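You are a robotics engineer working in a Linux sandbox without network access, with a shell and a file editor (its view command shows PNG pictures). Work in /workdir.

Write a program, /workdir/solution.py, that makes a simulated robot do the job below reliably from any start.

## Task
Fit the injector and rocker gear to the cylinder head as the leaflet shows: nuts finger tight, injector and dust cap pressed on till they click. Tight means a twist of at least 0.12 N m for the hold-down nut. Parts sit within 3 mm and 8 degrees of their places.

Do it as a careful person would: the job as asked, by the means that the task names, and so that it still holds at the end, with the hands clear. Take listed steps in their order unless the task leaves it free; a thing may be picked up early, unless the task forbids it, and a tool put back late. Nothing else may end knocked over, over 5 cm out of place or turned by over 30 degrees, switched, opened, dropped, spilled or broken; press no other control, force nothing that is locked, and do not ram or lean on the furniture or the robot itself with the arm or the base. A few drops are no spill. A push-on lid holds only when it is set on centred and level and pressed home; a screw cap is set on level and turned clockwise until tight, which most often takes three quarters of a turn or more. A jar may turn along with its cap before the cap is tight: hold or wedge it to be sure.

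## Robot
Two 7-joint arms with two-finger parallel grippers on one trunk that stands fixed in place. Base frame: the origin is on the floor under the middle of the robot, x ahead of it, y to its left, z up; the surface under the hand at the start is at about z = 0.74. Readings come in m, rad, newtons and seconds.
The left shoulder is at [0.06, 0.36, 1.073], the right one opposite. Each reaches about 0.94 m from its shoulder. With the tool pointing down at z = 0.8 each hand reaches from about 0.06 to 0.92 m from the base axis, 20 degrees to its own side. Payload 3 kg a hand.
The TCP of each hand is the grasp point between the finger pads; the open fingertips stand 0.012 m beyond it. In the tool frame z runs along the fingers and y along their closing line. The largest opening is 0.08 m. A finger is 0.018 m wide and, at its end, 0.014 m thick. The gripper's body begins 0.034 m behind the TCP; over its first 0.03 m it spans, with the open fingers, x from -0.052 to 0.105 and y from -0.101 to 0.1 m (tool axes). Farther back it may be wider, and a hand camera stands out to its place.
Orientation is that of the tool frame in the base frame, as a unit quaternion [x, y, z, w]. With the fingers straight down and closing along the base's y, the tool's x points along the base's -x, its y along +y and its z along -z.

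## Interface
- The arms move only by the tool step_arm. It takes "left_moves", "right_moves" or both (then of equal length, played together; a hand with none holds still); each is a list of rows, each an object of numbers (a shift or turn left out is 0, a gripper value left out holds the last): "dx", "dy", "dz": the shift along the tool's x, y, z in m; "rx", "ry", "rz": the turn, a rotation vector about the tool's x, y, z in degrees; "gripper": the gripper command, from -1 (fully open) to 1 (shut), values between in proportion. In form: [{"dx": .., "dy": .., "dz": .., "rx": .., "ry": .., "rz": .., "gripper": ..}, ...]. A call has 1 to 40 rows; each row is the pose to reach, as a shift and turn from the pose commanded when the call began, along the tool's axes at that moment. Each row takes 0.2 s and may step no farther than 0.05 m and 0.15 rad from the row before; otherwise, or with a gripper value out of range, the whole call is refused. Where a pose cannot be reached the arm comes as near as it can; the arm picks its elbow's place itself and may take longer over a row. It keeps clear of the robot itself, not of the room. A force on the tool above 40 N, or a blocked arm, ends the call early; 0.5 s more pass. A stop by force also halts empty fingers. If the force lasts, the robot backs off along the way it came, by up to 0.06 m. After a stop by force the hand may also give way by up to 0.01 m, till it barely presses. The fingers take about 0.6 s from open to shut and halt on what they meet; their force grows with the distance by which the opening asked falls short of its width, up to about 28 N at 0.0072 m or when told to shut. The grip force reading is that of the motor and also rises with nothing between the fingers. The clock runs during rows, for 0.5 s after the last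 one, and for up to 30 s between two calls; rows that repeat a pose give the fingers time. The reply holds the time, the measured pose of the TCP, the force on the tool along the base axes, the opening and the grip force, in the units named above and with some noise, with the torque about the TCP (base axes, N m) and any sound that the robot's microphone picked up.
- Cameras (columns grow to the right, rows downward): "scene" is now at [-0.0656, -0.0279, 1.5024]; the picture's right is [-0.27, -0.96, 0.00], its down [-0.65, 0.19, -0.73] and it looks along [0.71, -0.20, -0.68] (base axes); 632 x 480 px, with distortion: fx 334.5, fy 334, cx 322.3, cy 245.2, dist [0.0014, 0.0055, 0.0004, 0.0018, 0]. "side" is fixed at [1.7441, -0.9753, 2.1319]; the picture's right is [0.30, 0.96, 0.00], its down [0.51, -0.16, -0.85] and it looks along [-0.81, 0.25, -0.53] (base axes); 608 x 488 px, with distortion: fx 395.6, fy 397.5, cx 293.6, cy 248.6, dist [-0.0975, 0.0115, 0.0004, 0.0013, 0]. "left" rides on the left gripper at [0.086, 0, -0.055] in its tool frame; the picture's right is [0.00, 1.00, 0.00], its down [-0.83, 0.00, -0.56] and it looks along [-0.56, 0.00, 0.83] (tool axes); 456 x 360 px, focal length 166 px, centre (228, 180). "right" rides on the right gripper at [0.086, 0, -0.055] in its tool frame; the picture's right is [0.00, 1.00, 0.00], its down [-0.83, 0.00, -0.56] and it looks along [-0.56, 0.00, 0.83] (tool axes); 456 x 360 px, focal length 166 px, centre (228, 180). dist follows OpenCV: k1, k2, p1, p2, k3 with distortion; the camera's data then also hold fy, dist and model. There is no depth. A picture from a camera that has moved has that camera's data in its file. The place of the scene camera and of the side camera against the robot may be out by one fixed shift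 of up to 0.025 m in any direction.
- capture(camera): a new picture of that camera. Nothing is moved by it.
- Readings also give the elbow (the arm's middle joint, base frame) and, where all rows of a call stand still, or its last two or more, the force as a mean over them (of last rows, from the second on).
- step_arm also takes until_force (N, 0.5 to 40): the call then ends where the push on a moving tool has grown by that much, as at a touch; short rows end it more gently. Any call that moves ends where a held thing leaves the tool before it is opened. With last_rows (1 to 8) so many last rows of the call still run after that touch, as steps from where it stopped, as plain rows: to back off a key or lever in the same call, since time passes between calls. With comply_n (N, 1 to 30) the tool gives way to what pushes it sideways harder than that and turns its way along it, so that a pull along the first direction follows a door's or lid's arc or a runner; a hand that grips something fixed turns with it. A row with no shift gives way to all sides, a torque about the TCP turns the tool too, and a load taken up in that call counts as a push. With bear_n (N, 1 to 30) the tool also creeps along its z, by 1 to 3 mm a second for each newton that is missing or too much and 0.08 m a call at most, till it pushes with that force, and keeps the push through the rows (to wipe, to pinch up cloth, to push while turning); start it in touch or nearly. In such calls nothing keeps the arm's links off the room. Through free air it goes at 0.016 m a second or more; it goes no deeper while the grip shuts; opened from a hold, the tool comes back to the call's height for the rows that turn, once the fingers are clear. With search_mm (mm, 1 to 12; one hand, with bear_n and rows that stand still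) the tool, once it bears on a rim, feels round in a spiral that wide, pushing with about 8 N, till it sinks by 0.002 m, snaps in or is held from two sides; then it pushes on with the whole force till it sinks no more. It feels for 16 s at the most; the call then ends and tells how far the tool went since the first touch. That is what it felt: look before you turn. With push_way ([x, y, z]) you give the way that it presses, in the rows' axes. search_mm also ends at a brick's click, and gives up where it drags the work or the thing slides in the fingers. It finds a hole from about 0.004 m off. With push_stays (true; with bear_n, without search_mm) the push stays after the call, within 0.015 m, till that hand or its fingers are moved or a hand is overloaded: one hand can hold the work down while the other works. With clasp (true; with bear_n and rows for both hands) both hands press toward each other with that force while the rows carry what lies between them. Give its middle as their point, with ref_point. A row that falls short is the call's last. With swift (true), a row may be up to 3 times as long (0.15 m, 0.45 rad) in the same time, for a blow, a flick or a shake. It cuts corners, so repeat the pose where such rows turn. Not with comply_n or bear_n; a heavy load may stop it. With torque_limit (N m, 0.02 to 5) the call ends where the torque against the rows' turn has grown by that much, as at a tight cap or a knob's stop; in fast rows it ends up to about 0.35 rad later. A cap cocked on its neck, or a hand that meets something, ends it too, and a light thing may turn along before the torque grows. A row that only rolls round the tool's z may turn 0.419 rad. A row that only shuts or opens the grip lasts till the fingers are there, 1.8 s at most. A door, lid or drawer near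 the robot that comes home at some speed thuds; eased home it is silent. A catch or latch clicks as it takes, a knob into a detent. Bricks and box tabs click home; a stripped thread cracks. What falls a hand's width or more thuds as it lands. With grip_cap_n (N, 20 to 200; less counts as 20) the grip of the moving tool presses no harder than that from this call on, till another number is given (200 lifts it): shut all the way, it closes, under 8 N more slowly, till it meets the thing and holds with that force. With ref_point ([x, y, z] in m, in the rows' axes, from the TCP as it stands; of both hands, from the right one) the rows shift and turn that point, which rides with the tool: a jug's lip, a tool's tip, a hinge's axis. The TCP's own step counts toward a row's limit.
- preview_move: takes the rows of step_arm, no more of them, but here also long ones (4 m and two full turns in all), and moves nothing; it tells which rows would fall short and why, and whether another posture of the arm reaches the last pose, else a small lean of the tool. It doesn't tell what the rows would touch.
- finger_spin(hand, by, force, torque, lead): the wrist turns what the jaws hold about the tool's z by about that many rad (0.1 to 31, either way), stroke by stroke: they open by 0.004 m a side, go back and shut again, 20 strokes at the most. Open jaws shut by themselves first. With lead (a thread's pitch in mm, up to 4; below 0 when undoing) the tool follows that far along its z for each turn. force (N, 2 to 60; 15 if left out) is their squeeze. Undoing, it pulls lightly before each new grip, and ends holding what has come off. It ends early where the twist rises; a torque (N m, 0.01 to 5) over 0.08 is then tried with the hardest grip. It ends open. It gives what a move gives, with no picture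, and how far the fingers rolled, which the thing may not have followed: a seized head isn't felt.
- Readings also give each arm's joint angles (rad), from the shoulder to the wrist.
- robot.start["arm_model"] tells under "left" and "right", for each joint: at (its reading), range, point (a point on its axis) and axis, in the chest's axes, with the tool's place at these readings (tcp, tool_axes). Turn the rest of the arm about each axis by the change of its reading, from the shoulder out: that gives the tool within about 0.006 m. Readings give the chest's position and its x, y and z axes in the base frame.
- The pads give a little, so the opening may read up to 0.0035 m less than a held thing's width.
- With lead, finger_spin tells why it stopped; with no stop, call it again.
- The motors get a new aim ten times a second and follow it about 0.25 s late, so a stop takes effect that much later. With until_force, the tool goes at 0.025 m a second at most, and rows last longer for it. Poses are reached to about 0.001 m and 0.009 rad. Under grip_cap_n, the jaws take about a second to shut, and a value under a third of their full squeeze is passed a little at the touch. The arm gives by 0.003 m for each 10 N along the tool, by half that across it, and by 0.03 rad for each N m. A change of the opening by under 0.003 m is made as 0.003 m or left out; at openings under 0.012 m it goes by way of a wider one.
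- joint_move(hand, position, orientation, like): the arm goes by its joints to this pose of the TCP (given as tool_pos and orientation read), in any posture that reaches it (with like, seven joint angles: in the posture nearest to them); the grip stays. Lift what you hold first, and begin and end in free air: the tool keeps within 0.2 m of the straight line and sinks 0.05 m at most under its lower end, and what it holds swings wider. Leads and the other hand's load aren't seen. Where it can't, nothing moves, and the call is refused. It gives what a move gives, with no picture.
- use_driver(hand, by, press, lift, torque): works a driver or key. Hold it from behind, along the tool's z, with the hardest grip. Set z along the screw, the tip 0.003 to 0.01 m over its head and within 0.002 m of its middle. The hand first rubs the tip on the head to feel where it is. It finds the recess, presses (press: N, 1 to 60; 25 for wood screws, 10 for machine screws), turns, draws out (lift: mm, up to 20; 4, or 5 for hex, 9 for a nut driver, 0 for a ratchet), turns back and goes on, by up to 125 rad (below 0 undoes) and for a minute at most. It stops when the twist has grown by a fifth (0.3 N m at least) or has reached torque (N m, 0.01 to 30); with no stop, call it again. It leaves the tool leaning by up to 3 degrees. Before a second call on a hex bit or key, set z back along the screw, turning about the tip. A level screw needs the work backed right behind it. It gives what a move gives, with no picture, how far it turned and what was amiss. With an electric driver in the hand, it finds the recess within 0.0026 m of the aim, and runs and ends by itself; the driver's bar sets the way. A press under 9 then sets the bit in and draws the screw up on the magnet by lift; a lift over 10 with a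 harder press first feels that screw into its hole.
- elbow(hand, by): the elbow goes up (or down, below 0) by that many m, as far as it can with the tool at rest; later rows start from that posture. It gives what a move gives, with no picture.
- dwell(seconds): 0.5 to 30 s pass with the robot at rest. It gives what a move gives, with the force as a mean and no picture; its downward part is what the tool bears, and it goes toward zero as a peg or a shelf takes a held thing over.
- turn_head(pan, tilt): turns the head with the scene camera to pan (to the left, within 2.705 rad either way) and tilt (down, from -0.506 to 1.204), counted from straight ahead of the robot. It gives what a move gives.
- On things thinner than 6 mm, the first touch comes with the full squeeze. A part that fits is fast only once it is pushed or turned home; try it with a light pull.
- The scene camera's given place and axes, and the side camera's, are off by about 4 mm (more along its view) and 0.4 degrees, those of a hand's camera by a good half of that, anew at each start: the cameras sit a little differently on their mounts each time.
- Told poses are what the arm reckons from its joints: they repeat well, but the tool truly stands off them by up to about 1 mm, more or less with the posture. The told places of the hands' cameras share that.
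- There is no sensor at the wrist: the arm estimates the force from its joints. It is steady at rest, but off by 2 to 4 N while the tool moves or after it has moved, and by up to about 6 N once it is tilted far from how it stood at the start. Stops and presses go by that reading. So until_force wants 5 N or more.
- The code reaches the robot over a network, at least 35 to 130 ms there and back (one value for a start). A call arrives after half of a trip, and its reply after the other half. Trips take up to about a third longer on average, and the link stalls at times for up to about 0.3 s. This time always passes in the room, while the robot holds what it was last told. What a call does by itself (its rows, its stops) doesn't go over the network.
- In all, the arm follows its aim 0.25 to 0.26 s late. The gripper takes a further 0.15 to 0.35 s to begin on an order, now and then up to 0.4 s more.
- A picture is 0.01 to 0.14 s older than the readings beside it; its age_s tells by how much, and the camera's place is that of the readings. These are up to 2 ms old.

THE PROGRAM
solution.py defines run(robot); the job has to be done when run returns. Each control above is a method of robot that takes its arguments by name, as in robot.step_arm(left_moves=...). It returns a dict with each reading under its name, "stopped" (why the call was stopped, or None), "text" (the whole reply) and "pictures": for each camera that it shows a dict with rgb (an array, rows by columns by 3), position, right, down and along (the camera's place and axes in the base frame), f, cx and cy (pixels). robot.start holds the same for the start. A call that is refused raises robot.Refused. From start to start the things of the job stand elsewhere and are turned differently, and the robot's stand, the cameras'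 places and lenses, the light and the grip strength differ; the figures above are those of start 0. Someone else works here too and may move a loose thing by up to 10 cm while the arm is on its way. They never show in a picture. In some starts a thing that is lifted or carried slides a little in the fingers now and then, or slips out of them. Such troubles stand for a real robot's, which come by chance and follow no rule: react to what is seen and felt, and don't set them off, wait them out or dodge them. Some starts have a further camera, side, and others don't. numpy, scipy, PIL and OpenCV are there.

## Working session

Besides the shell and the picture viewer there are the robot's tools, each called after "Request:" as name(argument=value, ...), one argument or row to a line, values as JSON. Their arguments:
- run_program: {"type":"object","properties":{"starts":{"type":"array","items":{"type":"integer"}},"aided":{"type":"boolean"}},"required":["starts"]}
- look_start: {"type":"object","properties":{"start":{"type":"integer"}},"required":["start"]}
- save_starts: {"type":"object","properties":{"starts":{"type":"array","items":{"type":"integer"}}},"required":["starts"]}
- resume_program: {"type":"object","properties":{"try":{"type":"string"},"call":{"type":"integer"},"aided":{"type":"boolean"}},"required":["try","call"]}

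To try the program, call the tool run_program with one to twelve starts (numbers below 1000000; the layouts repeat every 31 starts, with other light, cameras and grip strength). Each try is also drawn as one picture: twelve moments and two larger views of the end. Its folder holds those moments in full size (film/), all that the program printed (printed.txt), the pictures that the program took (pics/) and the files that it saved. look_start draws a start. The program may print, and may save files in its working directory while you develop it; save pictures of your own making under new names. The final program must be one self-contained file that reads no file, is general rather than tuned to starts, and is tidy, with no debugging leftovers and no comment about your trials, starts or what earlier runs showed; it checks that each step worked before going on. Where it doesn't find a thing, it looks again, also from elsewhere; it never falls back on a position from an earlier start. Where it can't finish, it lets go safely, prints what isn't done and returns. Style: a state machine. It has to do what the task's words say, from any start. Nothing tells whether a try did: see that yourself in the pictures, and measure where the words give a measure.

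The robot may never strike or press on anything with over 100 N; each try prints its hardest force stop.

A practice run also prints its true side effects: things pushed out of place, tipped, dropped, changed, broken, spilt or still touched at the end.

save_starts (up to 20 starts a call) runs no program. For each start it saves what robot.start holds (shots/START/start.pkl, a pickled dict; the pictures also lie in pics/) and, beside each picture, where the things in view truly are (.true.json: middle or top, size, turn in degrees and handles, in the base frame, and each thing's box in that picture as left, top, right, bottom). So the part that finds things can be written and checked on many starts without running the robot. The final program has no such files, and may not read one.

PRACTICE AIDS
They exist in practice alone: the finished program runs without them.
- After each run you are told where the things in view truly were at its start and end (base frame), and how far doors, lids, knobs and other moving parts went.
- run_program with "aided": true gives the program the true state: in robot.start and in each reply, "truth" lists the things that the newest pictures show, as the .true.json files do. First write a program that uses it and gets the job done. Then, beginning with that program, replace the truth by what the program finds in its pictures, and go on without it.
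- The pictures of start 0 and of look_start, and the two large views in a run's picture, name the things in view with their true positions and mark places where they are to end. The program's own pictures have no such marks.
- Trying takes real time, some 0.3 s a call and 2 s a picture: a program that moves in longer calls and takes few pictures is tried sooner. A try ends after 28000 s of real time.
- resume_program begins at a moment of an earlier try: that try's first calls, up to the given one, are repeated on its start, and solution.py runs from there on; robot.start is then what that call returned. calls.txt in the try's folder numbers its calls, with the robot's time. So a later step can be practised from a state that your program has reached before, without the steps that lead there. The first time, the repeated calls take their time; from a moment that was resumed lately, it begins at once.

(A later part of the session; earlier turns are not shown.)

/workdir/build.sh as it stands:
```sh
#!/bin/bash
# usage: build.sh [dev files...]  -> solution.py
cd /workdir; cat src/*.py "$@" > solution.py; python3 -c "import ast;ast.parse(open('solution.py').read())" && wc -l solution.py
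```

```bash
cd /workdir && cat src/40_arm.py src/55_bench.py src/57_rake.py; cat dev/wrap.py
```

```text
# ---------------------------------------------------------------- the arms

WIDEST = 0.08
FINGERTIP = 12 * MM
THREAD_PITCH = 1.5 * MM
BODY_SKIN = np.vstack([solid.skin(6 * MM) for solid in (
    box(-20, 20, -102, 102, -50, -34), box(-31, 31, -102, 102, -110, -50), box(-52, -28, -16, 16, -85, -43),
    box(72, 107, -13, 13, -85, -46), box(25, 80, -13, 13, -100, -62))])
WRIST_SKIN = rod(100, -270, -110, corners=16).skin(15 * MM)
FOREARM_SKIN = np.vstack([solid.skin(15 * MM) for solid in (
    rod(106, -137, 55, place=ALONG_Y, corners=16), box(-45, 45, -55, 125, 0, 200))])
UPPER_ARM, FOREARM, HAND = 0.3266, 0.3928, 0.207
EASY_STRETCH, FULL_STRETCH = 0.707, 0.713


class Setback(Exception):
    """Something did not go as planned. It may name the state in which the job is to resume."""

    def __init__(self, reason, resume=None):
        super().__init__(reason)
        self.resume = resume


@functools.lru_cache(maxsize=None)
def finger_skin(millimetres):
    return np.vstack([solid.skin(2.5 * MM) for solid in finger_solids(millimetres * MM)])


class Link:
    """The robot, with its latest readings."""

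    def __init__(self, robot):
        self.robot, self.readings, self.snaps = robot, dict(robot.start), 0

    def call(self, control, **arguments):
        try:
            reply = getattr(self.robot, control)(**arguments)
        except self.robot.Refused as refusal:
            raise Setback(f"{control} was refused: {refusal}") from refusal
        self.readings.update(reply)
        self.snaps += any(sound in str(reply.get("heard")) for sound in ("snap", "click"))
        return reply


class Arm:
    """One arm with its gripper and hand camera.

    Its aim is the pose last commanded, and its clarity the support that this camera gives to a true fit."""

    def __init__(self, link, name):
        self.link, self.name, self.side = link, name, 1 if name == "left" else -1
        self.shoulder = np.array(link.readings["chest position"]) + (0.06, 0.36 * self.side, 0)
        self.rest = pose((0.36, 0.52 * self.side, TABLE + 0.4)) @ DOWN
        self.mount = CAMERA_MOUNT.copy()
        self.camera_offsets = []
        self.head, self.clarity = None, None
        self.aim = self.tool

    def reading(self, name):
        return self.link.readings[f"{self.name}_{name}"]

    @property
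    def tool(self):
        return pose(self.reading("tool_pos"), Rotation.from_quat(self.reading("orientation")).as_matrix())

    @property
    def opening(self):
        return self.reading("width")

    def look(self):
        self.link.call("dwell", seconds=0.5)
        picture = self.link.call("capture", camera=self.name)["pictures"][self.name]
        view = View(picture, self.opening, self.mount)
        self.camera_offsets.append(view.tool[:3, 3] - self.tool[:3, 3])
        view.tool[:3, 3] -= np.median(self.camera_offsets, axis=0)
        return view

    # What the arm can reach

    def attitude(self, tool):
        """The tool's lean as a rotation vector, its heading, and that heading from the wrist's middle."""
        lean = swing(-UP, tool[:3, 2])
        outward = tool[:3, 3] - 0.2 * tool[:3, 2] - self.shoulder
        middle = np.arctan2(outward[1], outward[0]) - self.side * np.pi / 4
        roll = wrap(yaw_of(spin(*-lean) @ tool @ DOWN) - middle)
        return lean, middle + roll, roll

    def wrist(self, tool):
        flange = tool[:3, 3] - HAND * tool[:3, 2]
        inward = self.shoulder - flange
        return flange + 0.088 * unit(inward - tool[:3, 2] * (inward @ tool[:3, 2]))

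    def stretch(self, tool):
        return np.linalg.norm(self.wrist(tool) - self.shoulder)

    def eased(self, tool):
        """The tool, leant by as much as keeps the arm well short of its full stretch."""
        lean = max(self.stretch(tool) - EASY_STRETCH, 0) / HAND
        return nudged(tool, np.r_[0, 0, 0, lean * unit(np.cross(tool[:3, 3] - self.shoulder, UP))])

    def strain(self, tool):
        """Nought for an easy pose, growing toward the arm's limits and infinite beyond them."""
        lean, _, roll = self.attitude(tool)
        lean, stretch, across = np.linalg.norm(lean), self.stretch(tool), -self.side * tool[1, 3]
        if not 0.24 < stretch < FULL_STRETCH or abs(roll) > 2.6 or lean > 52 * DEG or across > 0.36:
            return np.inf
        return (max(stretch - 0.66, 0) / 0.05) ** 2 + (roll / 2.4) ** 4 + (lean / 0.6) ** 2 + 2 * max(across, 0)

    def forearm(self, tool):
        """Points on the wrist and on the forearm, which bulges to the inner side and rises to the elbow."""
        wrist = self.wrist(tool)
        line, stretch = unit(self.shoulder - wrist), np.linalg.norm(self.shoulder - wrist)
        rise = 12 * DEG + np.arccos(min((stretch ** 2 + FOREARM ** 2 - UPPER_ARM ** 2) / (2 * stretch * FOREARM), 1))
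        axis = np.cos(rise) * line + np.sin(rise) * unit(UP - line * line[2])
        inner = self.side * unit(np.cross(axis, tool[:3, 2]))
        link = pose(wrist, np.c_[np.cross(inner, axis), inner, axis])
        return np.vstack([carry(tool, WRIST_SKIN), carry(link, FOREARM_SKIN)])

    def swivel(self):
        """The angle by which the elbow stands off the upright plane through shoulder and wrist."""
        line = unit(self.wrist(self.tool) - self.shoulder)
        elbow, upward = (unit(way - line * (way @ line)) for way in (self.reading("elbow") - self.shoulder, UP))
        return np.arccos(np.clip(elbow @ upward, -1, 1))

    def is_wound_up(self):
        """Whether the upper arm has rolled over, which leaves the shoulder little range."""
        return abs(self.reading("joint angles")[2]) > np.pi / 2

    # Moving

    def unwind(self):
        """Takes the usual posture again, at the arm's place of rest."""
        self.link.call("joint_move", hand=self.name, position=self.rest[:3, 3].tolist(), orientation=[0, 1, 0, 0],
                       like=[-0.5, -0.5, 0, 2.5, 0, 1, 0])
        self.aim = self.tool

    def between(self, start, goal, step=0.045, turn=0.13):
        """Poses from start to goal that keep the wrist's roll within its range."""
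        (lean0, heading0, _), (lean1, heading1, _) = self.attitude(start), self.attitude(goal)
        angle = np.linalg.norm(lean1 - lean0) + abs(heading1 - heading0)
        count = int(max(gap(start, goal) / step, angle / turn)) + 1
        return [pose(start[:3, 3] + t * (goal[:3, 3] - start[:3, 3]), lean0 + t * (lean1 - lean0))
                @ spin(z=heading0 + t * (heading1 - heading0)) @ DOWN
                for t in np.arange(1, count + 1) / count]

    def play(self, poses, opening=None, **options):
        """Plays one row for each pose, and tells why the arm stopped early, if it did."""
        back, rows = inverse(self.aim), []
        for target in poses:
            change = back @ target
            values = np.r_[change[:3, 3], turn_of(change) / DEG].tolist()
            rows.append(dict(zip(("dx", "dy", "dz", "rx", "ry", "rz"), values)))
            if opening is not None:
                rows[-1]["gripper"] = float(1 - 2 * np.clip(opening / WIDEST, 0, 1))
        stopped = self.link.call("step_arm", **{f"{self.name}_moves": rows}, **options)["stopped"]
        self.aim = poses[-1] if self.is_at(poses[-1], 2.5 * MM) and not stopped else self.tool
        return stopped

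    def move(self, *goals, opening=None, step=0.045):
        """Moves through free air."""
        legs = zip((self.aim,) + goals, goals)
        poses = [target for start, goal in legs for target in self.between(start, goal, step)]
        for first in range(0, len(poses), 20):
            chunk = poses[first:first + 20]
            stopped = self.play(chunk, opening)
            if not stopped and len(chunk) > 4 and self.swivel() > 20 * DEG:
                self.link.call("elbow", hand=self.name, by=0.4)
            if not stopped and not self.is_at(chunk[-1], 2.5 * MM):
                stopped = self.play(self.between(self.aim, chunk[-1], step)[:20])
            if stopped or not self.is_at(chunk[-1], 8 * MM if chunk[-1] is poses[-1] else 25 * MM):
                raise Setback(f"the {self.name} arm did not get there ({stopped or 'it fell short'})")

    def is_at(self, goal, within):
        return is_near(self.tool, goal, within, 14 * within)

    def settle(self, goal):
        """Moves to a goal in free air, and works off most of what the arm lags."""
        self.move(goal, step=0.02)
        for _ in range(2):
            if not self.is_at(goal, 0.55 * MM):
                lag = np.r_[self.tool[:3, 3] - self.aim[:3, 3], turn_of(self.tool @ inverse(self.aim))]
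                self.aim = nudged(self.aim, 0.6 * lag)
                self.move(goal)

    def feel(self, goal, force=9):
        """Moves slowly toward the goal, until it is there or is stopped twice; tells whether it is there."""
        for _ in range(2):
            if not self.play(self.between(self.aim, goal, 5 * MM)[:40], until_force=force) \
                    or self.is_at(goal, 1.5 * MM):
                break
        return self.is_at(goal, 2.5 * MM)

    def bear(self, force, rows, **options):
        """Presses straight down with that force."""
        self.play([self.aim] * rows, bear_n=force, push_way=(-self.tool[2, :3]).tolist(), **options)
        self.aim = self.tool

    def twirl(self, angle, twist):
        """Turns a nut on by that angle. Tells how far the fingers rolled, and whether they met that twist."""
        reply = self.link.call("finger_spin", hand=self.name, by=angle, force=15, torque=twist, lead=THREAD_PITCH / MM)
        self.aim = self.tool
        return reply.get("fingers rolled", 0), "torque asked" in str(reply["stopped"])

    def grip(self, opening):
        """Drives the fingers to that opening, lifting them a little if they jam on the way."""
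        for lift in (0, 1.5 * MM):
            if not self.play([raised(self.aim, lift)], opening):
                return
        raise Setback(f"the {self.name} fingers are jammed")


# ---------------------------------------------------------------- what is known of the table

FLAT = (5 * MM, 5 * MM, 0.1 * MM, 0.001, 0.001, 0.05)
HEADINGS = np.arange(-42, 43, 3) * DEG
TUBE_ON_BOARD = shift(50 * MM, 55 * MM)


class Bench:
    """The head, the fixtures, the loose parts, the parts that are fitted and the steps still to do."""

    def __init__(self):
        self.head, self.fixtures, self.parts, self.seated = None, {}, [], []
        self.steps = list(STEPS)

    def bodies(self, but=None, head=None):
        """All that stands on the table, as shapes with their poses."""
        if self.head is None:
            return []
        head = self.head if head is None else head
        return ([(HEAD, head), *self.fixtures.items()] + [(step.kind.shape, head @ seat) for step, seat in self.seated]
                + [(part.kind.shape, part.frame) for part in self.parts if part is not but])

    def outlook(self, part):
        """The last step that takes such a part, and all else that will stand on the table by then."""
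        index = max(index for index, step in enumerate(STEPS) if step.kind is part.kind)
        later = [step.kind for step in STEPS[index + 1:]]
        return STEPS[index], ([(HEAD, self.head), *self.fixtures.items()]
                              + [(step.kind.shape, self.head @ step.seat) for step in STEPS[:index]]
                              + [(other.kind.shape, other.frame) for other in self.parts if other.kind in later])

    def missing(self):
        """The kinds of part of which too few have been found."""
        known, needed = [part.kind for part in self.parts], [step.kind for step in self.steps]
        return {kind for kind in needed if needed.count(kind) > known.count(kind)}

    def airspace(self, but=None):
        """The relief for moving about, which allows for parts that have not been found yet."""
        unseen = [BOARD + min(kind.size[2], PEDESTAL.size[2]) for kind in self.missing()]
        return Relief(self.bodies(but), TABLE + max(unseen, default=0))

    def is_taken(self, point):
        """Whether a known part lies at the point."""
        return any(part.kind.shape.distance(carry(inverse(part.frame), [point]))[0] < 3 * MM for part in self.parts)

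    def add(self, part):
        if part.kind in self.missing() and not self.is_taken(part.middle):
            self.parts.append(part)

    def atlas(self, views, bodies, radius):
        """An atlas of the table about the head, without those bodies."""
        return Atlas(views, bodies, self.head[:2, 3], (0.38, 0.59), radius)

    def find_head(self, views):
        frames = Atlas(views, (), (0.68, -0.13), (0.2, 0.42), 0.16).outlines(HEAD, HEADINGS[::2], 3)
        fit = max((Fit(HEAD, frame, views, FLAT, (4, 3, 2, 1.5)) for frame in frames), key=lambda fit: fit.support)
        if fit.support < 0.15:
            raise Setback("the cylinder head was not found")
        self.head = fit.frame

    def find_fixtures(self, views):
        """Finds the kit boards, the tube that holds the injector and the leaflet."""
        self.fixtures.clear()
        for shape in (ROCKER_BOARD, INJECTOR_BOARD, LEAFLET):
            if shape is LEAFLET:
                atlas = Atlas(views, self.bodies(), (0.76, self.head[1, 3]), (0.26, 0.59), 0.26)
                frames = atlas.paper_edges(np.ptp(shape.corners[:, 1]), HEADINGS, 6)
            else:
                atlas = self.atlas(views, screens(self.bodies()), 0.16)
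                frames = [frame for frame in atlas.outlines(shape, HEADINGS, 3)
                          if all(gap(frame, other) > 0.15 for other in self.fixtures.values())]
            fits = [Fit(shape, frame, views, FLAT, (6, 4, 3, 2, 1.5), self.bodies()) for frame in frames]
            if not fits:
                raise Setback("the kit boards and the leaflet were not all found")
            self.fixtures[shape] = max(fits, key=lambda fit: fit.support).frame
        self.fixtures[TUBE] = self.fixtures[INJECTOR_BOARD] @ TUBE_ON_BOARD

    def leads(self, views, kinds):
        """The points where parts of these kinds may stand, the likeliest first; then where they may lie fallen."""
        if kinds[0].is_small:
            yield from self.atlas(views, [body for body in self.bodies() if body[0] not in BOARDS], 0.02).yellow_spots(8)
            return
        atlas, tried = self.atlas(views, screens(self.bodies()), 0.085), []
        for rolls, count in ((kinds[0].rolls[:1], 4), (kinds[0].rolls[1:], 2)):
            found = []
            for kind, roll in itertools.product(self.missing() & set(kinds), rolls):
                headings = np.arange(0, 2 * np.pi if roll else kind.period, 7.5 * DEG)
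                frames = atlas.outlines(kind.shape, headings, count, roll, FLOORS)
                found += [(rank, carry(frame, kind.shape.middle)) for rank, frame in enumerate(frames)]
            for _, point in sorted(found, key=by_cost):
                if all(np.linalg.norm(other - point) > 15 * MM for other in tried):
                    tried.append(point)
                    yield point


# ---------------------------------------------------------------- parts that no hand can reach

class Rake:
    """Pushes a part out from behind the head, stroke by stroke, with the injector as a longer finger."""

    STROKE, RUN_UP, LIFT = 30 * MM, 11 * MM, 25 * MM
    WAYS = STROKE * np.array([(-np.cos(angle), np.sin(angle), 0)
                              for angle in sorted(np.arange(-105, 106, 15) * DEG, key=abs)])
    ATTITUDES = [spin(*lean * DEG * way, 0) @ spin(z=heading * DEG) for lean in (0, 10, 20, 30, 40)
                 for way in circle(1, corners=12 if lean else 1) for heading in range(0, 360, 20)]

    def __init__(self, arms, bench, part):
        step, bodies = bench.outlook(part)
        self.part, self.head = part, bench.head
        self.relief = Relief([body for body in bench.bodies(part) if body[0] is not INJECTOR.shape])
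        self.planner = Planner(arms, Part(part.kind, part.frame), step, Relief(bodies))
        self.path = []

    def plan_from(self, frame, limit=14, approaches=APPROACHES[:1]):
        """A way to fit the part from that pose, when its turn has come."""
        self.planner.part.frame = frame
        return self.planner.best(limit, approaches)

    def is_needed(self):
        frame = self.part.frame
        return lean_of(frame) < 0.1 and not self.plan_from(frame) and not self.plan_from(frame, 25, APPROACHES)

    def next_stroke(self, arm, held):
        """The stroke that brings the part nearer to a place in reach; none if it is there or cannot get there."""
        if self.plan_from(self.part.frame):
            return None
        return self.stroke_on_path(arm, held) or (self.find_path(arm, held) and self.stroke_on_path(arm, held))

    def stroke_on_path(self, arm, held):
        ways = [(point - self.part.middle) * (1, 1, 0) for point in self.path]
        ahead = ways[np.linalg.norm(ways, axis=1).argmin() + 1:] if ways else []
        return ahead and self.stroke(arm, held, self.part.frame, self.STROKE * unit(ahead[0]))

    def find_path(self, arm, held):
        """Seeks the fewest strokes to a place where a hand can take the part, and tells whether there are any."""
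        paths, frame = [[np.zeros(3)]], self.part.frame
        for path, way in ((path, way) for path in itertools.islice(paths, 120) for way in self.WAYS):
            offset = path[-1] + way
            if min(np.linalg.norm(other[-1] - offset) for other in paths) > self.STROKE / 2 \
                    and self.stroke(arm, held, pose(path[-1]) @ frame, way):
                paths.append(path + [offset])
                if self.plan_from(pose(offset) @ frame):
                    self.path = self.part.middle + paths[-1]
                    return True
        return False

    def stroke(self, arm, held, frame, way):
        """The tool's poses before and after it pushes the part from that pose along the way, if it can."""
        kind, ahead = self.part.kind, unit(way)
        skin, centre = carry(frame, kind.skin), carry(frame, kind.centre)
        if min(self.relief.headroom(skin + share * way, 3) for share in (0.5, 1)) < -3 * MM:
            return None
        in_line = np.abs((skin - centre) @ np.cross(UP, ahead)) < 4 * MM
        touch = centre + ahead * (((skin[in_line] - centre) @ ahead).min() - 3.5 * MM)
        touch[2] = skin[:, 2].min() + 5 * MM
        tips, back = (pose(touch - self.RUN_UP * ahead), pose(touch + way)), inverse(held)
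        options = [(arm.strain(tips[0] @ attitude @ back) + 2 * lean_of(attitude), attitude)
                   for attitude in self.ATTITUDES]
        for cost, attitude in sorted(options, key=by_cost):
            if cost == np.inf:
                break
            first, last = (tip @ attitude for tip in tips)
            if arm.strain(last @ back) < np.inf and self.is_free(arm, held, first, last, frame) \
                    and self.shows(raised(first @ back, self.LIFT), held, centre):
                return first @ back, last @ back
        return None

    def is_free(self, arm, held, first, last, frame):
        """Whether the injector and the hand have room all along a stroke, and come down clear of the part."""
        places = (first, last, pose((last - first)[:3, 3] / 2) @ first)
        descent = (carry(inverse(frame) @ raised(first, height), INJECTOR.skin) for height in (0, 8 * MM))
        return (all(self.relief.crowding(arm, place @ inverse(held), INJECTOR.pinches[0].width) < np.inf
                    and self.relief.headroom(carry(place, INJECTOR.skin), 3) > 1 * MM for place in places)
                and all(self.part.kind.shape.distance(skin).min() > 3 * MM for skin in descent))

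    def shows(self, tool, held, point):
        """Whether the hand's camera sees the point past the head and the injector."""
        eye = (tool @ CAMERA_MOUNT)[:3, 3]
        return not any(shape.hides(carry(inverse(frame), eye), carry(inverse(frame), [point]), 6 * MM)[0]
                       for shape, frame in ((HEAD, self.head), (INJECTOR.shape, tool @ held)))


# ======================= dev wrapper (not part of the final program)
import resource, pickle, time, sys, os, traceback
np.set_printoptions(precision=1, suppress=True, linewidth=200)
LOG = open('log.txt', 'w'); ALL = open('all.txt', 'w'); NCALL = [0]; NPIC = [0]; JOB = [None]; TRUTH = []; STATE = ['']; FITS = []
def log(*a):
    print(*a, file=LOG, flush=True); print(*a, file=ALL, flush=True)
def p6(f): return f"{np.round(f[:3,3]*1000,1)}{np.round(turn_of(f)/DEG,1)}"
_call = Link.call
def call(self, control, **kw):
    try: r = _call(self, control, **kw)
    except Setback as e:
        log('  REFUSED', control, e); raise
    NCALL[0] += 1
    if control == 'capture':
        d = dict(self.readings); d['cam'] = kw['camera']; d['tag'] = STATE[0]; d.pop('arm_model', None)
        d['pictures'] = {kw['camera']: r['pictures'][kw['camera']]}
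        d['step'] = JOB[0].step.name if JOB[0].bench.steps else ''
        pickle.dump(d, open(f'snap_{NPIC[0]:03d}.pkl', 'wb')); NPIC[0] += 1
        TRUTH[:] = r.get('truth', [])
        return r
    lines = [l for l in r['text'].split('\n') if not l.startswith(('time', 'left', 'right', 'chest', 'head pan', 'truth', 'stops so far'))]
    if control == 'dwell':
        if lines: log('  dwell', lines)
        return r
    if control == 'elbow':
        print(f"    #{NCALL[0]} elbow {kw['hand']} sw={JOB[0].arms[kw['hand']=='right'].swivel()/DEG:.0f}", file=ALL); return r
    h = kw.get('hand') or ('left' if 'left_moves' in kw else 'right')
    opt = {k: v for k, v in kw.items() if not k.endswith('_moves') and k not in ('hand', 'push_way', 'lead', 'force')}
    rows = kw.get(h + '_moves', []); last = rows[-1] if rows else {}
    txt = ' | '.join(lines).replace("the force on the tool changed by as much as was asked; the commanded pose now lies on the row's line, as far along as the tool got", 'touch')
    if opt or r['stopped'] or lines or len(rows) == 1 and 'gripper' in rows[0]:
        extra = f'h={JOB[0].height()*1000:.1f}' if JOB[0].held is not None and STATE[0] in ('insert', 'press', 'tighten', 'release') else ''
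        log(f"  #{NCALL[0]} t={r['time']:.0f} {control[:6]} {h[0]} n={len(rows)} {opt or ''} pos={np.array(r[h+'_tool_pos'])*1000} F={r[h+'_wrist_force']} w={r[h+'_width']*1000:.1f} g={r[h+'_grasp_force']} {extra} {txt[:400]}")
    else:
        print(f"    #{NCALL[0]} t={r['time']:.1f} {h[0]} n={len(rows)} last={[round(last.get(k,0)*(1000 if k[0]=='d' else 1),1) for k in ('dx','dy','dz','rx','ry','rz','gripper')]} pos={np.array(r[h+'_tool_pos'])*1000} F={r[h+'_wrist_force']} w={r[h+'_width']*1000:.1f} q={r[h+'_joint angles']}", file=ALL, flush=True)
    return r
Link.call = call
_look = Arm.look
def look(self):
    v = _look(self); v.number = NPIC[0] - 1; return v
Arm.look = look
TNAME = {'injector': 'new injector', 'clamp': 'injector clamp', 'nut': 'hold-down nut', 'bridge': 'valve bridge', 'pedestal': 'rocker pedestal', 'long rocker': 'long rocker arm', 'short rocker': 'short rocker arm', 'dust cap': 'dust cap'}
def vs_truth(kind, frame):
    c = carry(frame, kind.shape.middle); T = [t for t in TRUTH if t['name'] == TNAME[kind.name]]
    if not T: return ''
    t = min(T, key=lambda t: np.linalg.norm(c - t['centre']))
    return f"err {(c - t['centre'])*1000} true tilt {t['tilt']} yaw {t['yaw']}"
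def report(tag, kind, fit):
    nums = [getattr(v, 'number', -1) for v in fit.views]
    log(f"  {tag} {kind.name if kind else 'head'} v{nums[:4]} sup {fit.support:.2f} moved {p6(fit.motion)} at {fit.frame[:3,3]*1000} lean {lean_of(fit.frame)/DEG:.0f} {vs_truth(kind, fit.frame) if kind else ''}")
    FITS.append((kind.name if kind else 'head', nums, fit.frame, [(v.tool.copy(), v.mount.copy()) for v in fit.views]))
_fit = Fit.__init__
def fit_init(self, shape, frame, views, *a, **k):
    _fit(self, shape, frame, views, *a, **k)
    caller = sys._getframe(1).f_code.co_name
    if caller in ('see_head',): report(caller, next((s.kind for s in STEPS if s.kind.shape is shape), None), self)
Fit.__init__ = fit_init
_rec, _fol = Scene.recognise, Scene.follow
def rec(self, kinds):
    kind, fit = _rec(self, kinds)
    if kind: report('recognise', kind, fit)
    else: log('  recognise nothing at', self.point * 1000)
    return kind, fit
def fol(self, part):
    fit = _fol(self, part); report(f'follow d={gap(fit.frame, part.frame)*1000:.1f}', part.kind, fit); return fit
Scene.recognise, Scene.follow = rec, fol
_sh = Job.see_held
def sh(self, view):
    old = self.held; _sh(self, view); d = inverse(old) @ self.held
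    log(f"  see_held {self.part.kind.name} v[{view.number}] sup {self.seen.support:.2f} {'SLID' if self.seen.spread[2] > 0.001 else ''} change {p6(d)} {vs_truth(self.part.kind, self.seen.frame)}")
    FITS.append((self.part.kind.name, [view.number], self.seen.frame, [(view.tool.copy(), view.mount.copy())]))
Job.see_held = sh
def traced(name, f):
    def g(self, *a):
        STATE[0] = name; JOB[0] = self; pl = self.plan
        log(f"== {name} [{self.step.name if self.bench.steps else ''}] #{NCALL[0]} t={self.link.readings['time']:.0f} cpu={time.process_time():.0f} mb={resource.getrusage(0).ru_maxrss//1024} pic {NPIC[0]}" + (f" plan {pl.arm.name} cost {pl.cost:.1f} pitch {pl.grip.pitch/DEG:.0f} x {pl.grip.contact[0,3]*1000:.0f} depth {pl.grip.depth*1000} open {pl.opening*1000:.0f} seat {pl.to_seat} lean {lean_of(pl.pick@DOWN)/DEG:.0f}" if name == 'inspect' else '') + (f" held {p6(self.held)}" if name in ('insert',) else ''))
        try:
            r = f(self, *a)
            if name == 'calibrate': log('  clarity', [round(a.clarity, 2) for a in self.arms])
            if name == 'check': report('check', self.part.kind, self.seen)
            return r
        except Exception as e:
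            log('  EXC', repr(e) if isinstance(e, Setback) else traceback.format_exc()); raise
        finally:
            pickle.dump(FITS, open('fits.pkl', 'wb'))
            pickle.dump(dict(head=[a.head for a in self.arms], mount=[a.mount for a in self.arms], off=[a.camera_offsets for a in self.arms],
                fixtures=[(k, self.bench.fixtures[s]) for k, s in dict(LEAFLET=LEAFLET, TUBE=TUBE, A=INJECTOR_BOARD, B=ROCKER_BOARD).items() if s in self.bench.fixtures],
                parts=[(p.kind.name, p.frame) for p in self.bench.parts], seated=[(s.name, f) for s, f in self.bench.seated]), open(f'state_{NCALL[0]:04d}.pkl', 'wb'))
    return g
for n in 'survey calibrate find_parts choose inspect pick set_down align insert press tighten release check recover finish give_up push_out find_again'.split():
    if hasattr(Job, n): setattr(Job, n, traced(n, getattr(Job, n)))
```

```bash
cd /workdir && cat src/50_plan.py; ls runs
```

```text
# ---------------------------------------------------------------- free space and grips

NO_LOAD = np.zeros((0, 3))


class Relief:
    """The height of everything on the table, millimetre by millimetre."""

    CORNER, CELLS, STEP = np.array([0.1, -0.9]), (1150, 1650), 0.1 * MM

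    def __init__(self, bodies, floor=TABLE):
        heights = np.full(self.CELLS, round(floor / self.STEP), np.int16)
        for shape, frame in bodies:
            for solid in shape.solids + shape.guards:
                self.stamp(heights, solid.moved(frame))
        self.grown = {0: heights}

    def cells(self, points):
        return np.clip(np.round((points[:, :2] - self.CORNER) / MM).astype(int), 0, np.subtract(self.CELLS, 1))

    def stamp(self, heights, solid):
        cells = self.cells(solid.corners)
        low, high = cells.min(0), cells.max(0) + 1
        covered = np.zeros(high - low, np.uint8)
        cv2.fillConvexPoly(covered, cv2.convexHull((cells - low)[:, ::-1].astype(np.int32)), 1)
        inside = np.argwhere(covered) + low
        index = tuple(inside.T)
        heights[index] = np.maximum(heights[index], np.round(solid.top(inside * MM + self.CORNER) / self.STEP))

    def heights(self, points, margin=0):
        """The greatest height within margin millimetres of each point; the least, if the margin is below nought."""
        if margin not in self.grown:
            form = cv2.getStructuringElement(cv2.MORPH_ELLIPSE if margin < 7 else cv2.MORPH_RECT,
                                             (2 * abs(margin) + 1,) * 2)
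            self.grown[margin] = (cv2.dilate if margin > 0 else cv2.erode)(self.grown[0], form)
        return self.grown[margin][tuple(self.cells(points).T)] * self.STEP

    def headroom(self, points, margin):
        return (points[:, 2] - self.heights(points, margin)).min()

    def crowding(self, arm, tool, opening):
        """Nought where the hand has ample room, more where it is tight, infinite where it collides."""
        fingers, body = carry(tool, finger_skin(round(opening / MM))), carry(tool, BODY_SKIN)
        if (self.headroom(fingers, 1) < 1.7 * MM or self.headroom(body, 4) < 2.5 * MM
                or self.headroom(arm.forearm(tool), 15) < 10 * MM):
            return np.inf
        return (1.0 * (self.headroom(fingers, 3) < 1 * MM) + 0.3 * (self.headroom(fingers, 6) < 1 * MM)
                + 0.5 * (self.headroom(body, 10) < 6 * MM))

    def shortfall(self, arm, tool, opening, load):
        """How much higher the hand and its load must be to travel safely."""
        hand = carry(tool, np.vstack([finger_skin(round(opening / MM))[::3], BODY_SKIN, load]))
        return 12 * MM - self.headroom(np.vstack([hand, arm.forearm(tool)]), 15)


class Grip:
    """How a part sits in a hand. The fingertips reach by depth past the pinch; tool is in the part's frame."""

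    def __init__(self, pinch, flip, pitch, depth):
        self.pinch, self.width, self.pitch, self.depth = pinch, pinch.width, pitch, depth
        self.firm = pinch.firm and depth > 1 * MM
        self.contact = pinch.frame @ spin(z=flip) @ DOWN @ spin(y=pitch)
        self.tool = self.contact @ shift(z=depth - FINGERTIP)
        self.cost = pinch.cost + min(abs(pitch) / (25 * DEG), 1.5) + (3.2 * MM - depth) / (3 * MM)


SPINNING = Grip(NUT.pinches[0], 0, 0, 3.2 * MM)


@functools.lru_cache(maxsize=None)
def grips_for(kind):
    """The grips in which the fingers touch the part at the pinch alone."""
    pitches = np.array([0, 4, 12, 24, 35, 45, 56, 66, 78, 90, 103, 135, 155])
    flips = (0, np.pi) if kind.period > np.pi else (0,)
    grips = [Grip(pinch, flip, pitch * DEG, depth * MM)
             for pinch, flip, depth in itertools.product(kind.pinches, flips, (3.2, 1.2, -1))
             for pitch in np.union1d(pitches, -pitches) if pinch.rights or abs(pitch) < 50]
    return [grip for grip in grips if clears(kind, grip.tool, grip.width + 2 * MM, 0)]


def clears(kind, tool, opening, margin):
    hand = np.vstack([finger_skin(round(opening / MM)), BODY_SKIN[BODY_SKIN[:, 2] > -55 * MM]])
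    return kind.shape.distance(carry(tool, hand)).min() > margin


class Approach:
    """How the open hand stands to a grip before it shuts; shutting then draws the part into that grip."""

    def __init__(self, spare, roll, twist, aside):
        self.spare, self.roll, self.twist, self.aside = spare * MM, roll * DEG, twist * DEG, aside
        self.cost = (12 - spare) / 10 + abs(roll) / 6 + abs(twist) / 12 + 2.5 * abs(aside)

    def stance(self, kind, grip):
        """The tool's pose in the part's frame, and the opening."""
        needed = grip.width + self.spare + 14 * MM * abs(np.sin(self.roll))
        if kind.is_small:
            needed += 7 * MM * abs(np.sin(self.twist))
        else:
            needed = needed / np.cos(self.twist) + 20 * MM * abs(np.tan(self.twist))
        aside = self.aside * max(WIDEST - needed, 0) / 2
        contact = pose(grip.contact[:3, 3]) @ spin(z=self.twist) @ pose(turn=grip.contact[:3, :3]) @ spin(x=self.roll)
        return contact @ shift(0, aside, grip.depth - FINGERTIP), min(needed + 2 * abs(aside), WIDEST)


APPROACHES = [Approach(*values) for values in itertools.product(
    (12, 6), (0, 10, -10, 20, -20), (0, 14, -14, 28, -28, 45, -45, 58, -58), (0, 1, -1))]


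class Plan:
    """One way to move a part: the arm, the open tool's pose in the part's frame, the grip and where it goes.

    The target is a seat in the head's frame, or else a stopover on the table."""

    def __init__(self, part, arm, stance, opening, grip, cost, target, to_seat):
        self.part, self.arm, self.stance, self.opening, self.grip = part, arm, stance, opening, grip
        self.cost, self.origin, self.target, self.to_seat = cost, part.frame, target, to_seat

    @property
    def pick(self):
        return self.part.frame @ self.stance

    @property
    def hover(self):
        """Where the open hand waits, with its fingertips just over the part."""
        top = carry(self.part.frame, self.part.kind.shape.corners)[:, 2].max()
        tips = carry(self.pick, finger_skin(round(self.opening / MM)))[:, 2].min()
        return withdrawn(self.pick, top - tips + 14 * MM)


class Planner:
    """Finds the easiest way to bring a part to its seat, or to a better place on the table first."""

    DETOUR, DEAREST = 5.0, 55.0

    def __init__(self, arms, part, step, relief, shunned=()):
        self.arms, self.part, self.kind, self.step, self.relief = arms, part, part.kind, step, relief
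        self.shunned, self.seatings, self.set_downs = shunned, {}, {}

    def best(self, limit, approaches=APPROACHES):
        best = None
        options = [(grip.cost + approach.cost, grip, approach) for grip in grips_for(self.kind)
                   for approach in approaches if abs(approach.twist) <= grip.pinch.twist]
        for cost, grip, approach in sorted(options, key=by_cost):
            if cost >= limit:
                break
            for plan in self.plans(grip, approach, lambda: limit):
                best, limit = plan, plan.cost
        return best

    def plans(self, grip, approach, limit):
        stance, opening = approach.stance(self.kind, grip)
        for turned in self.kind.turns @ stance:
            pick = self.part.frame @ turned
            if pick[2, 2] > -0.6 or abs(pick[2, 1]) > 0.45:
                continue
            for arm in self.arms:
                end_cost, target, to_seat = self.ending(arm, grip, approach.cost < 2.4)
                cost = grip.cost + approach.cost + end_cost
                if cost < limit():
                    cost += arm.strain(pick) + arm.strain(withdrawn(pick, 0.05))
                if cost < limit():
                    cost += self.relief.crowding(arm, pick, opening)
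                    cost += 4 * sum(is_near(pick, failed, 8 * MM, 15 * DEG) for failed in self.shunned)
                if cost < limit() and self.relief.crowding(arm, withdrawn(pick, 0.03), opening) < np.inf \
                        and clears(self.kind, stance, opening, 1.5 * MM):
                    yield Plan(self.part, arm, turned, opening, grip, cost, target, to_seat)

    def ending(self, arm, grip, may_seat):
        """The cost of all that follows the grip, the part's next pose, and whether that is its seat."""
        cost, seat = self.seating(arm, grip) if may_seat else (np.inf, None)
        if cost < self.DETOUR or self.kind is INJECTOR:
            return cost, seat, True
        if (arm, grip) not in self.set_downs:
            self.set_downs[arm, grip] = self.setting_down(arm, grip)
        return min((cost, seat, True), (*self.set_downs[arm, grip], False), key=by_cost)

    def seating(self, arm, grip):
        """The cost of seating the part with this grip, and its turn on the seat in the head's frame."""
        step, best = self.step, self.seatings.get((arm, grip), (np.inf, None))
        if (arm, grip) in self.seatings or abs(grip.pitch) > step.pitch or not grip.firm:
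            return best
        for seat in step.seat @ self.kind.turns:
            tool = raised(arm.head @ seat @ grip.tool, 0 if step.finish else step.rest)
            cost = arm.strain(tool) + arm.strain(raised(tool, step.entry + 8 * MM))
            cost += 3 + abs(grip.pitch) / (6 * DEG) if step.finish and grip.pitch else 0
            cost += 6 * (step.finish == "tighten" and arm.stretch(arm.head @ seat @ SPINNING.tool) > EASY_STRETCH)
            if cost < best[0]:
                best = min(best, (cost + self.relief.crowding(arm, tool, grip.width + 5 * MM), seat), key=by_cost)
        self.seatings[arm, grip] = best
        return best

    def setting_down(self, arm, grip):
        """The cost and pose of a stopover. A part let go at a tilt falls upright, or onto its side."""
        best, axis = (np.inf, None), -np.sign(grip.pitch) * grip.contact[:3, 1]
        for tilt, extra in ((0, 0), (20, 1), (32, 3), (90, 12), (108, 12)) if grip.pinch.rights else ((0, 0),):
            if abs(abs(grip.pitch) - tilt * DEG) > 50 * DEG or (tilt and abs(grip.pitch) < 30 * DEG):
                continue
            tipped = spin(*axis * tilt * DEG)
            tipped = raised(tipped, -carry(tipped, self.kind.shape.corners)[:, 2].min())
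            hand = carry(tipped @ grip.tool, np.vstack([BODY_SKIN, finger_skin(round(grip.width / MM))]))
            if hand[:, 2].min() < 1 * MM:
                continue
            righting = grip.tool @ spin(y=np.sign(grip.pitch) * (tilt - 48) * DEG - grip.pitch)
            for onward, frame in self.stopovers:
                tool = frame @ tipped @ grip.tool
                if tilt >= 90:
                    onward = self.stopovers[0][0] + 2 * arm.strain(frame @ tipped @ righting)
                cost = self.DETOUR + extra + onward
                if cost < best[0]:
                    cost += 2 * arm.strain(tool)
                if cost < best[0]:
                    cost += self.relief.crowding(arm, raised(tool, 1 * MM), grip.width + 8 * MM)
                    best = min(best, (cost, frame @ tipped), key=by_cost)
        return best

    def stopovers(self):
        """Poses on roomy spots of the table, each with the cost of going on to the seat from there."""
        head, radius = self.arms[0].head[:3, 3], round(self.kind.size.max() / MM / 2) + 22
        spots = head + list(itertools.product(np.arange(-0.24, 0.13, 0.03), np.arange(-0.48, 0.49, 0.04), [0]))
        spots = spots[(self.relief.heights(spots, radius) < TABLE + MM)
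                      & (self.relief.heights(spots, 110) < TABLE + 0.06)]
        spots = sorted(spots, key=lambda spot: max(np.linalg.norm(spot - arm.shoulder) for arm in self.arms))
        onward = sorted(((grip.cost + self.seating(arm, grip)[0], arm, grip) for arm in self.arms
                         for grip in grips_for(self.kind)), key=by_cost)[:4]
        poses = []
        for (x, y, _), heading in itertools.product(spots[:12:3] + spots[12::8], np.arange(0, 360, 30) * DEG):
            frame = shift(x, y, TABLE) @ spin(z=heading) @ shift(*-self.kind.shape.middle[:2])
            poses.append((min(cost + 2 * arm.strain(frame @ turn @ grip.tool) for cost, arm, grip in onward
                              for turn in self.kind.turns[::len(self.kind.turns) // 3 or 1]), frame))
        return sorted(poses, key=by_cost)


def route(arm, goal, relief, opening, load):
    """Poses from the tool to the goal that pass over all that stands between them."""
    line = [arm.aim] + arm.between(arm.aim, goal, 14 * MM, 0.042)
    heights = np.array([tool[2, 3] for tool in line])
    needed = heights + np.maximum([relief.shortfall(arm, tool, opening, load) for tool in line], 0)
    arch = np.minimum(np.maximum.accumulate(needed), np.maximum.accumulate(needed[::-1])[::-1])
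    stops = sorted({*range(0, len(line), 3), len(line) - 1})
    return [raised(line[k], arch[max(k - 2, 0):k + 3].max() - heights[k]) for k in stops] + [goal]


def vantages(arm, point, radius, relief, bodies):
    """The cost of two tool poses from which the camera sees all about the point, close up and from two sides."""
    options = []
    headings, leans, slants = np.radians(range(0, 360, 30)), np.radians([0, -20, -35, 20]), np.radians([3, 18, 30, 42])
    for heading, lean, slant, spare in itertools.product(headings, leans, slants, (0, 0.035, 0.08, 0.14, 0.2)):
        distance, attitude = 0.11 + radius + spare, spin(z=heading) @ spin(y=lean) @ DOWN
        if slant - radius / distance > -8 * DEG:
            ray = attitude[:3, :3] @ (-np.sin(slant), 0, np.cos(slant))
            tool = shift(*point - distance * ray) @ attitude @ shift(*-CAMERA_MOUNT[:3, 3])
            options.append((arm.strain(tool) + 20 * spare + 4 * max(0.7 + ray[2], 0), tool, ray))
    around = point + np.c_[circle(0.6 * radius, corners=5), np.zeros(5)]

    def first_free(candidates):
        for cost, tool, ray in sorted(candidates, key=by_cost):
            if cost == np.inf:
                break
            eye = (tool @ CAMERA_MOUNT)[:3, 3]
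            if relief.shortfall(arm, tool, WIDEST, NO_LOAD) <= 0 and not any(
                    shape.hides(carry(inverse(frame), eye), carry(inverse(frame), around), 0).sum() > 1
                    for shape, frame in bodies):
                return cost, tool, ray
        return np.inf, None, None

    cost, first, sight = first_free(options)
    if first is None:
        return np.inf, []
    more, second, _ = first_free([(cost + angle_between(first, tool) + 8 * (ray @ sight > 0.87), tool, ray)
                                  for cost, tool, ray in options if ray @ sight < 0.96])
    return (cost + 20, [first]) if second is None else (cost + more, [first, second])
003_start4
004_start0
005_start0
006_start0
007_start0
008_start0
008_start10
008_start14
008_start17
009_start11
009_start8
010_start10
010_start22
011_start0
011_start1
011_start10
011_start12
011_start13
011_start2
011_start3
011_start4
011_start5
011_start6
011_start7
011_start9
012_start11
012_start14
012_start15
012_start16
012_start17
012_start18
012_start19
012_start20
012_start21
012_start8
013_start22
013_start23
013_start24
013_start25
013_start26
013_start27
013_start28
013_start29
013_start30
014_start0
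014_start3
014_start5
014_start7
015_start5
016_start5
017_start7
018_start31
018_start34
018_start35
018_start38
018_start39
018_start40
018_start42
018_start43
018_start44
018_start46
018_start47
018_start49
019_start8
020_start32
020_start33
020_start37
020_start41
020_start45
020_start48
020_start53
020_start57
020_start62
020_start69
021_start62
```

```bash
cd /workdir && ./build.sh dev/wrap.py
```

```text
2094 solution.py
```

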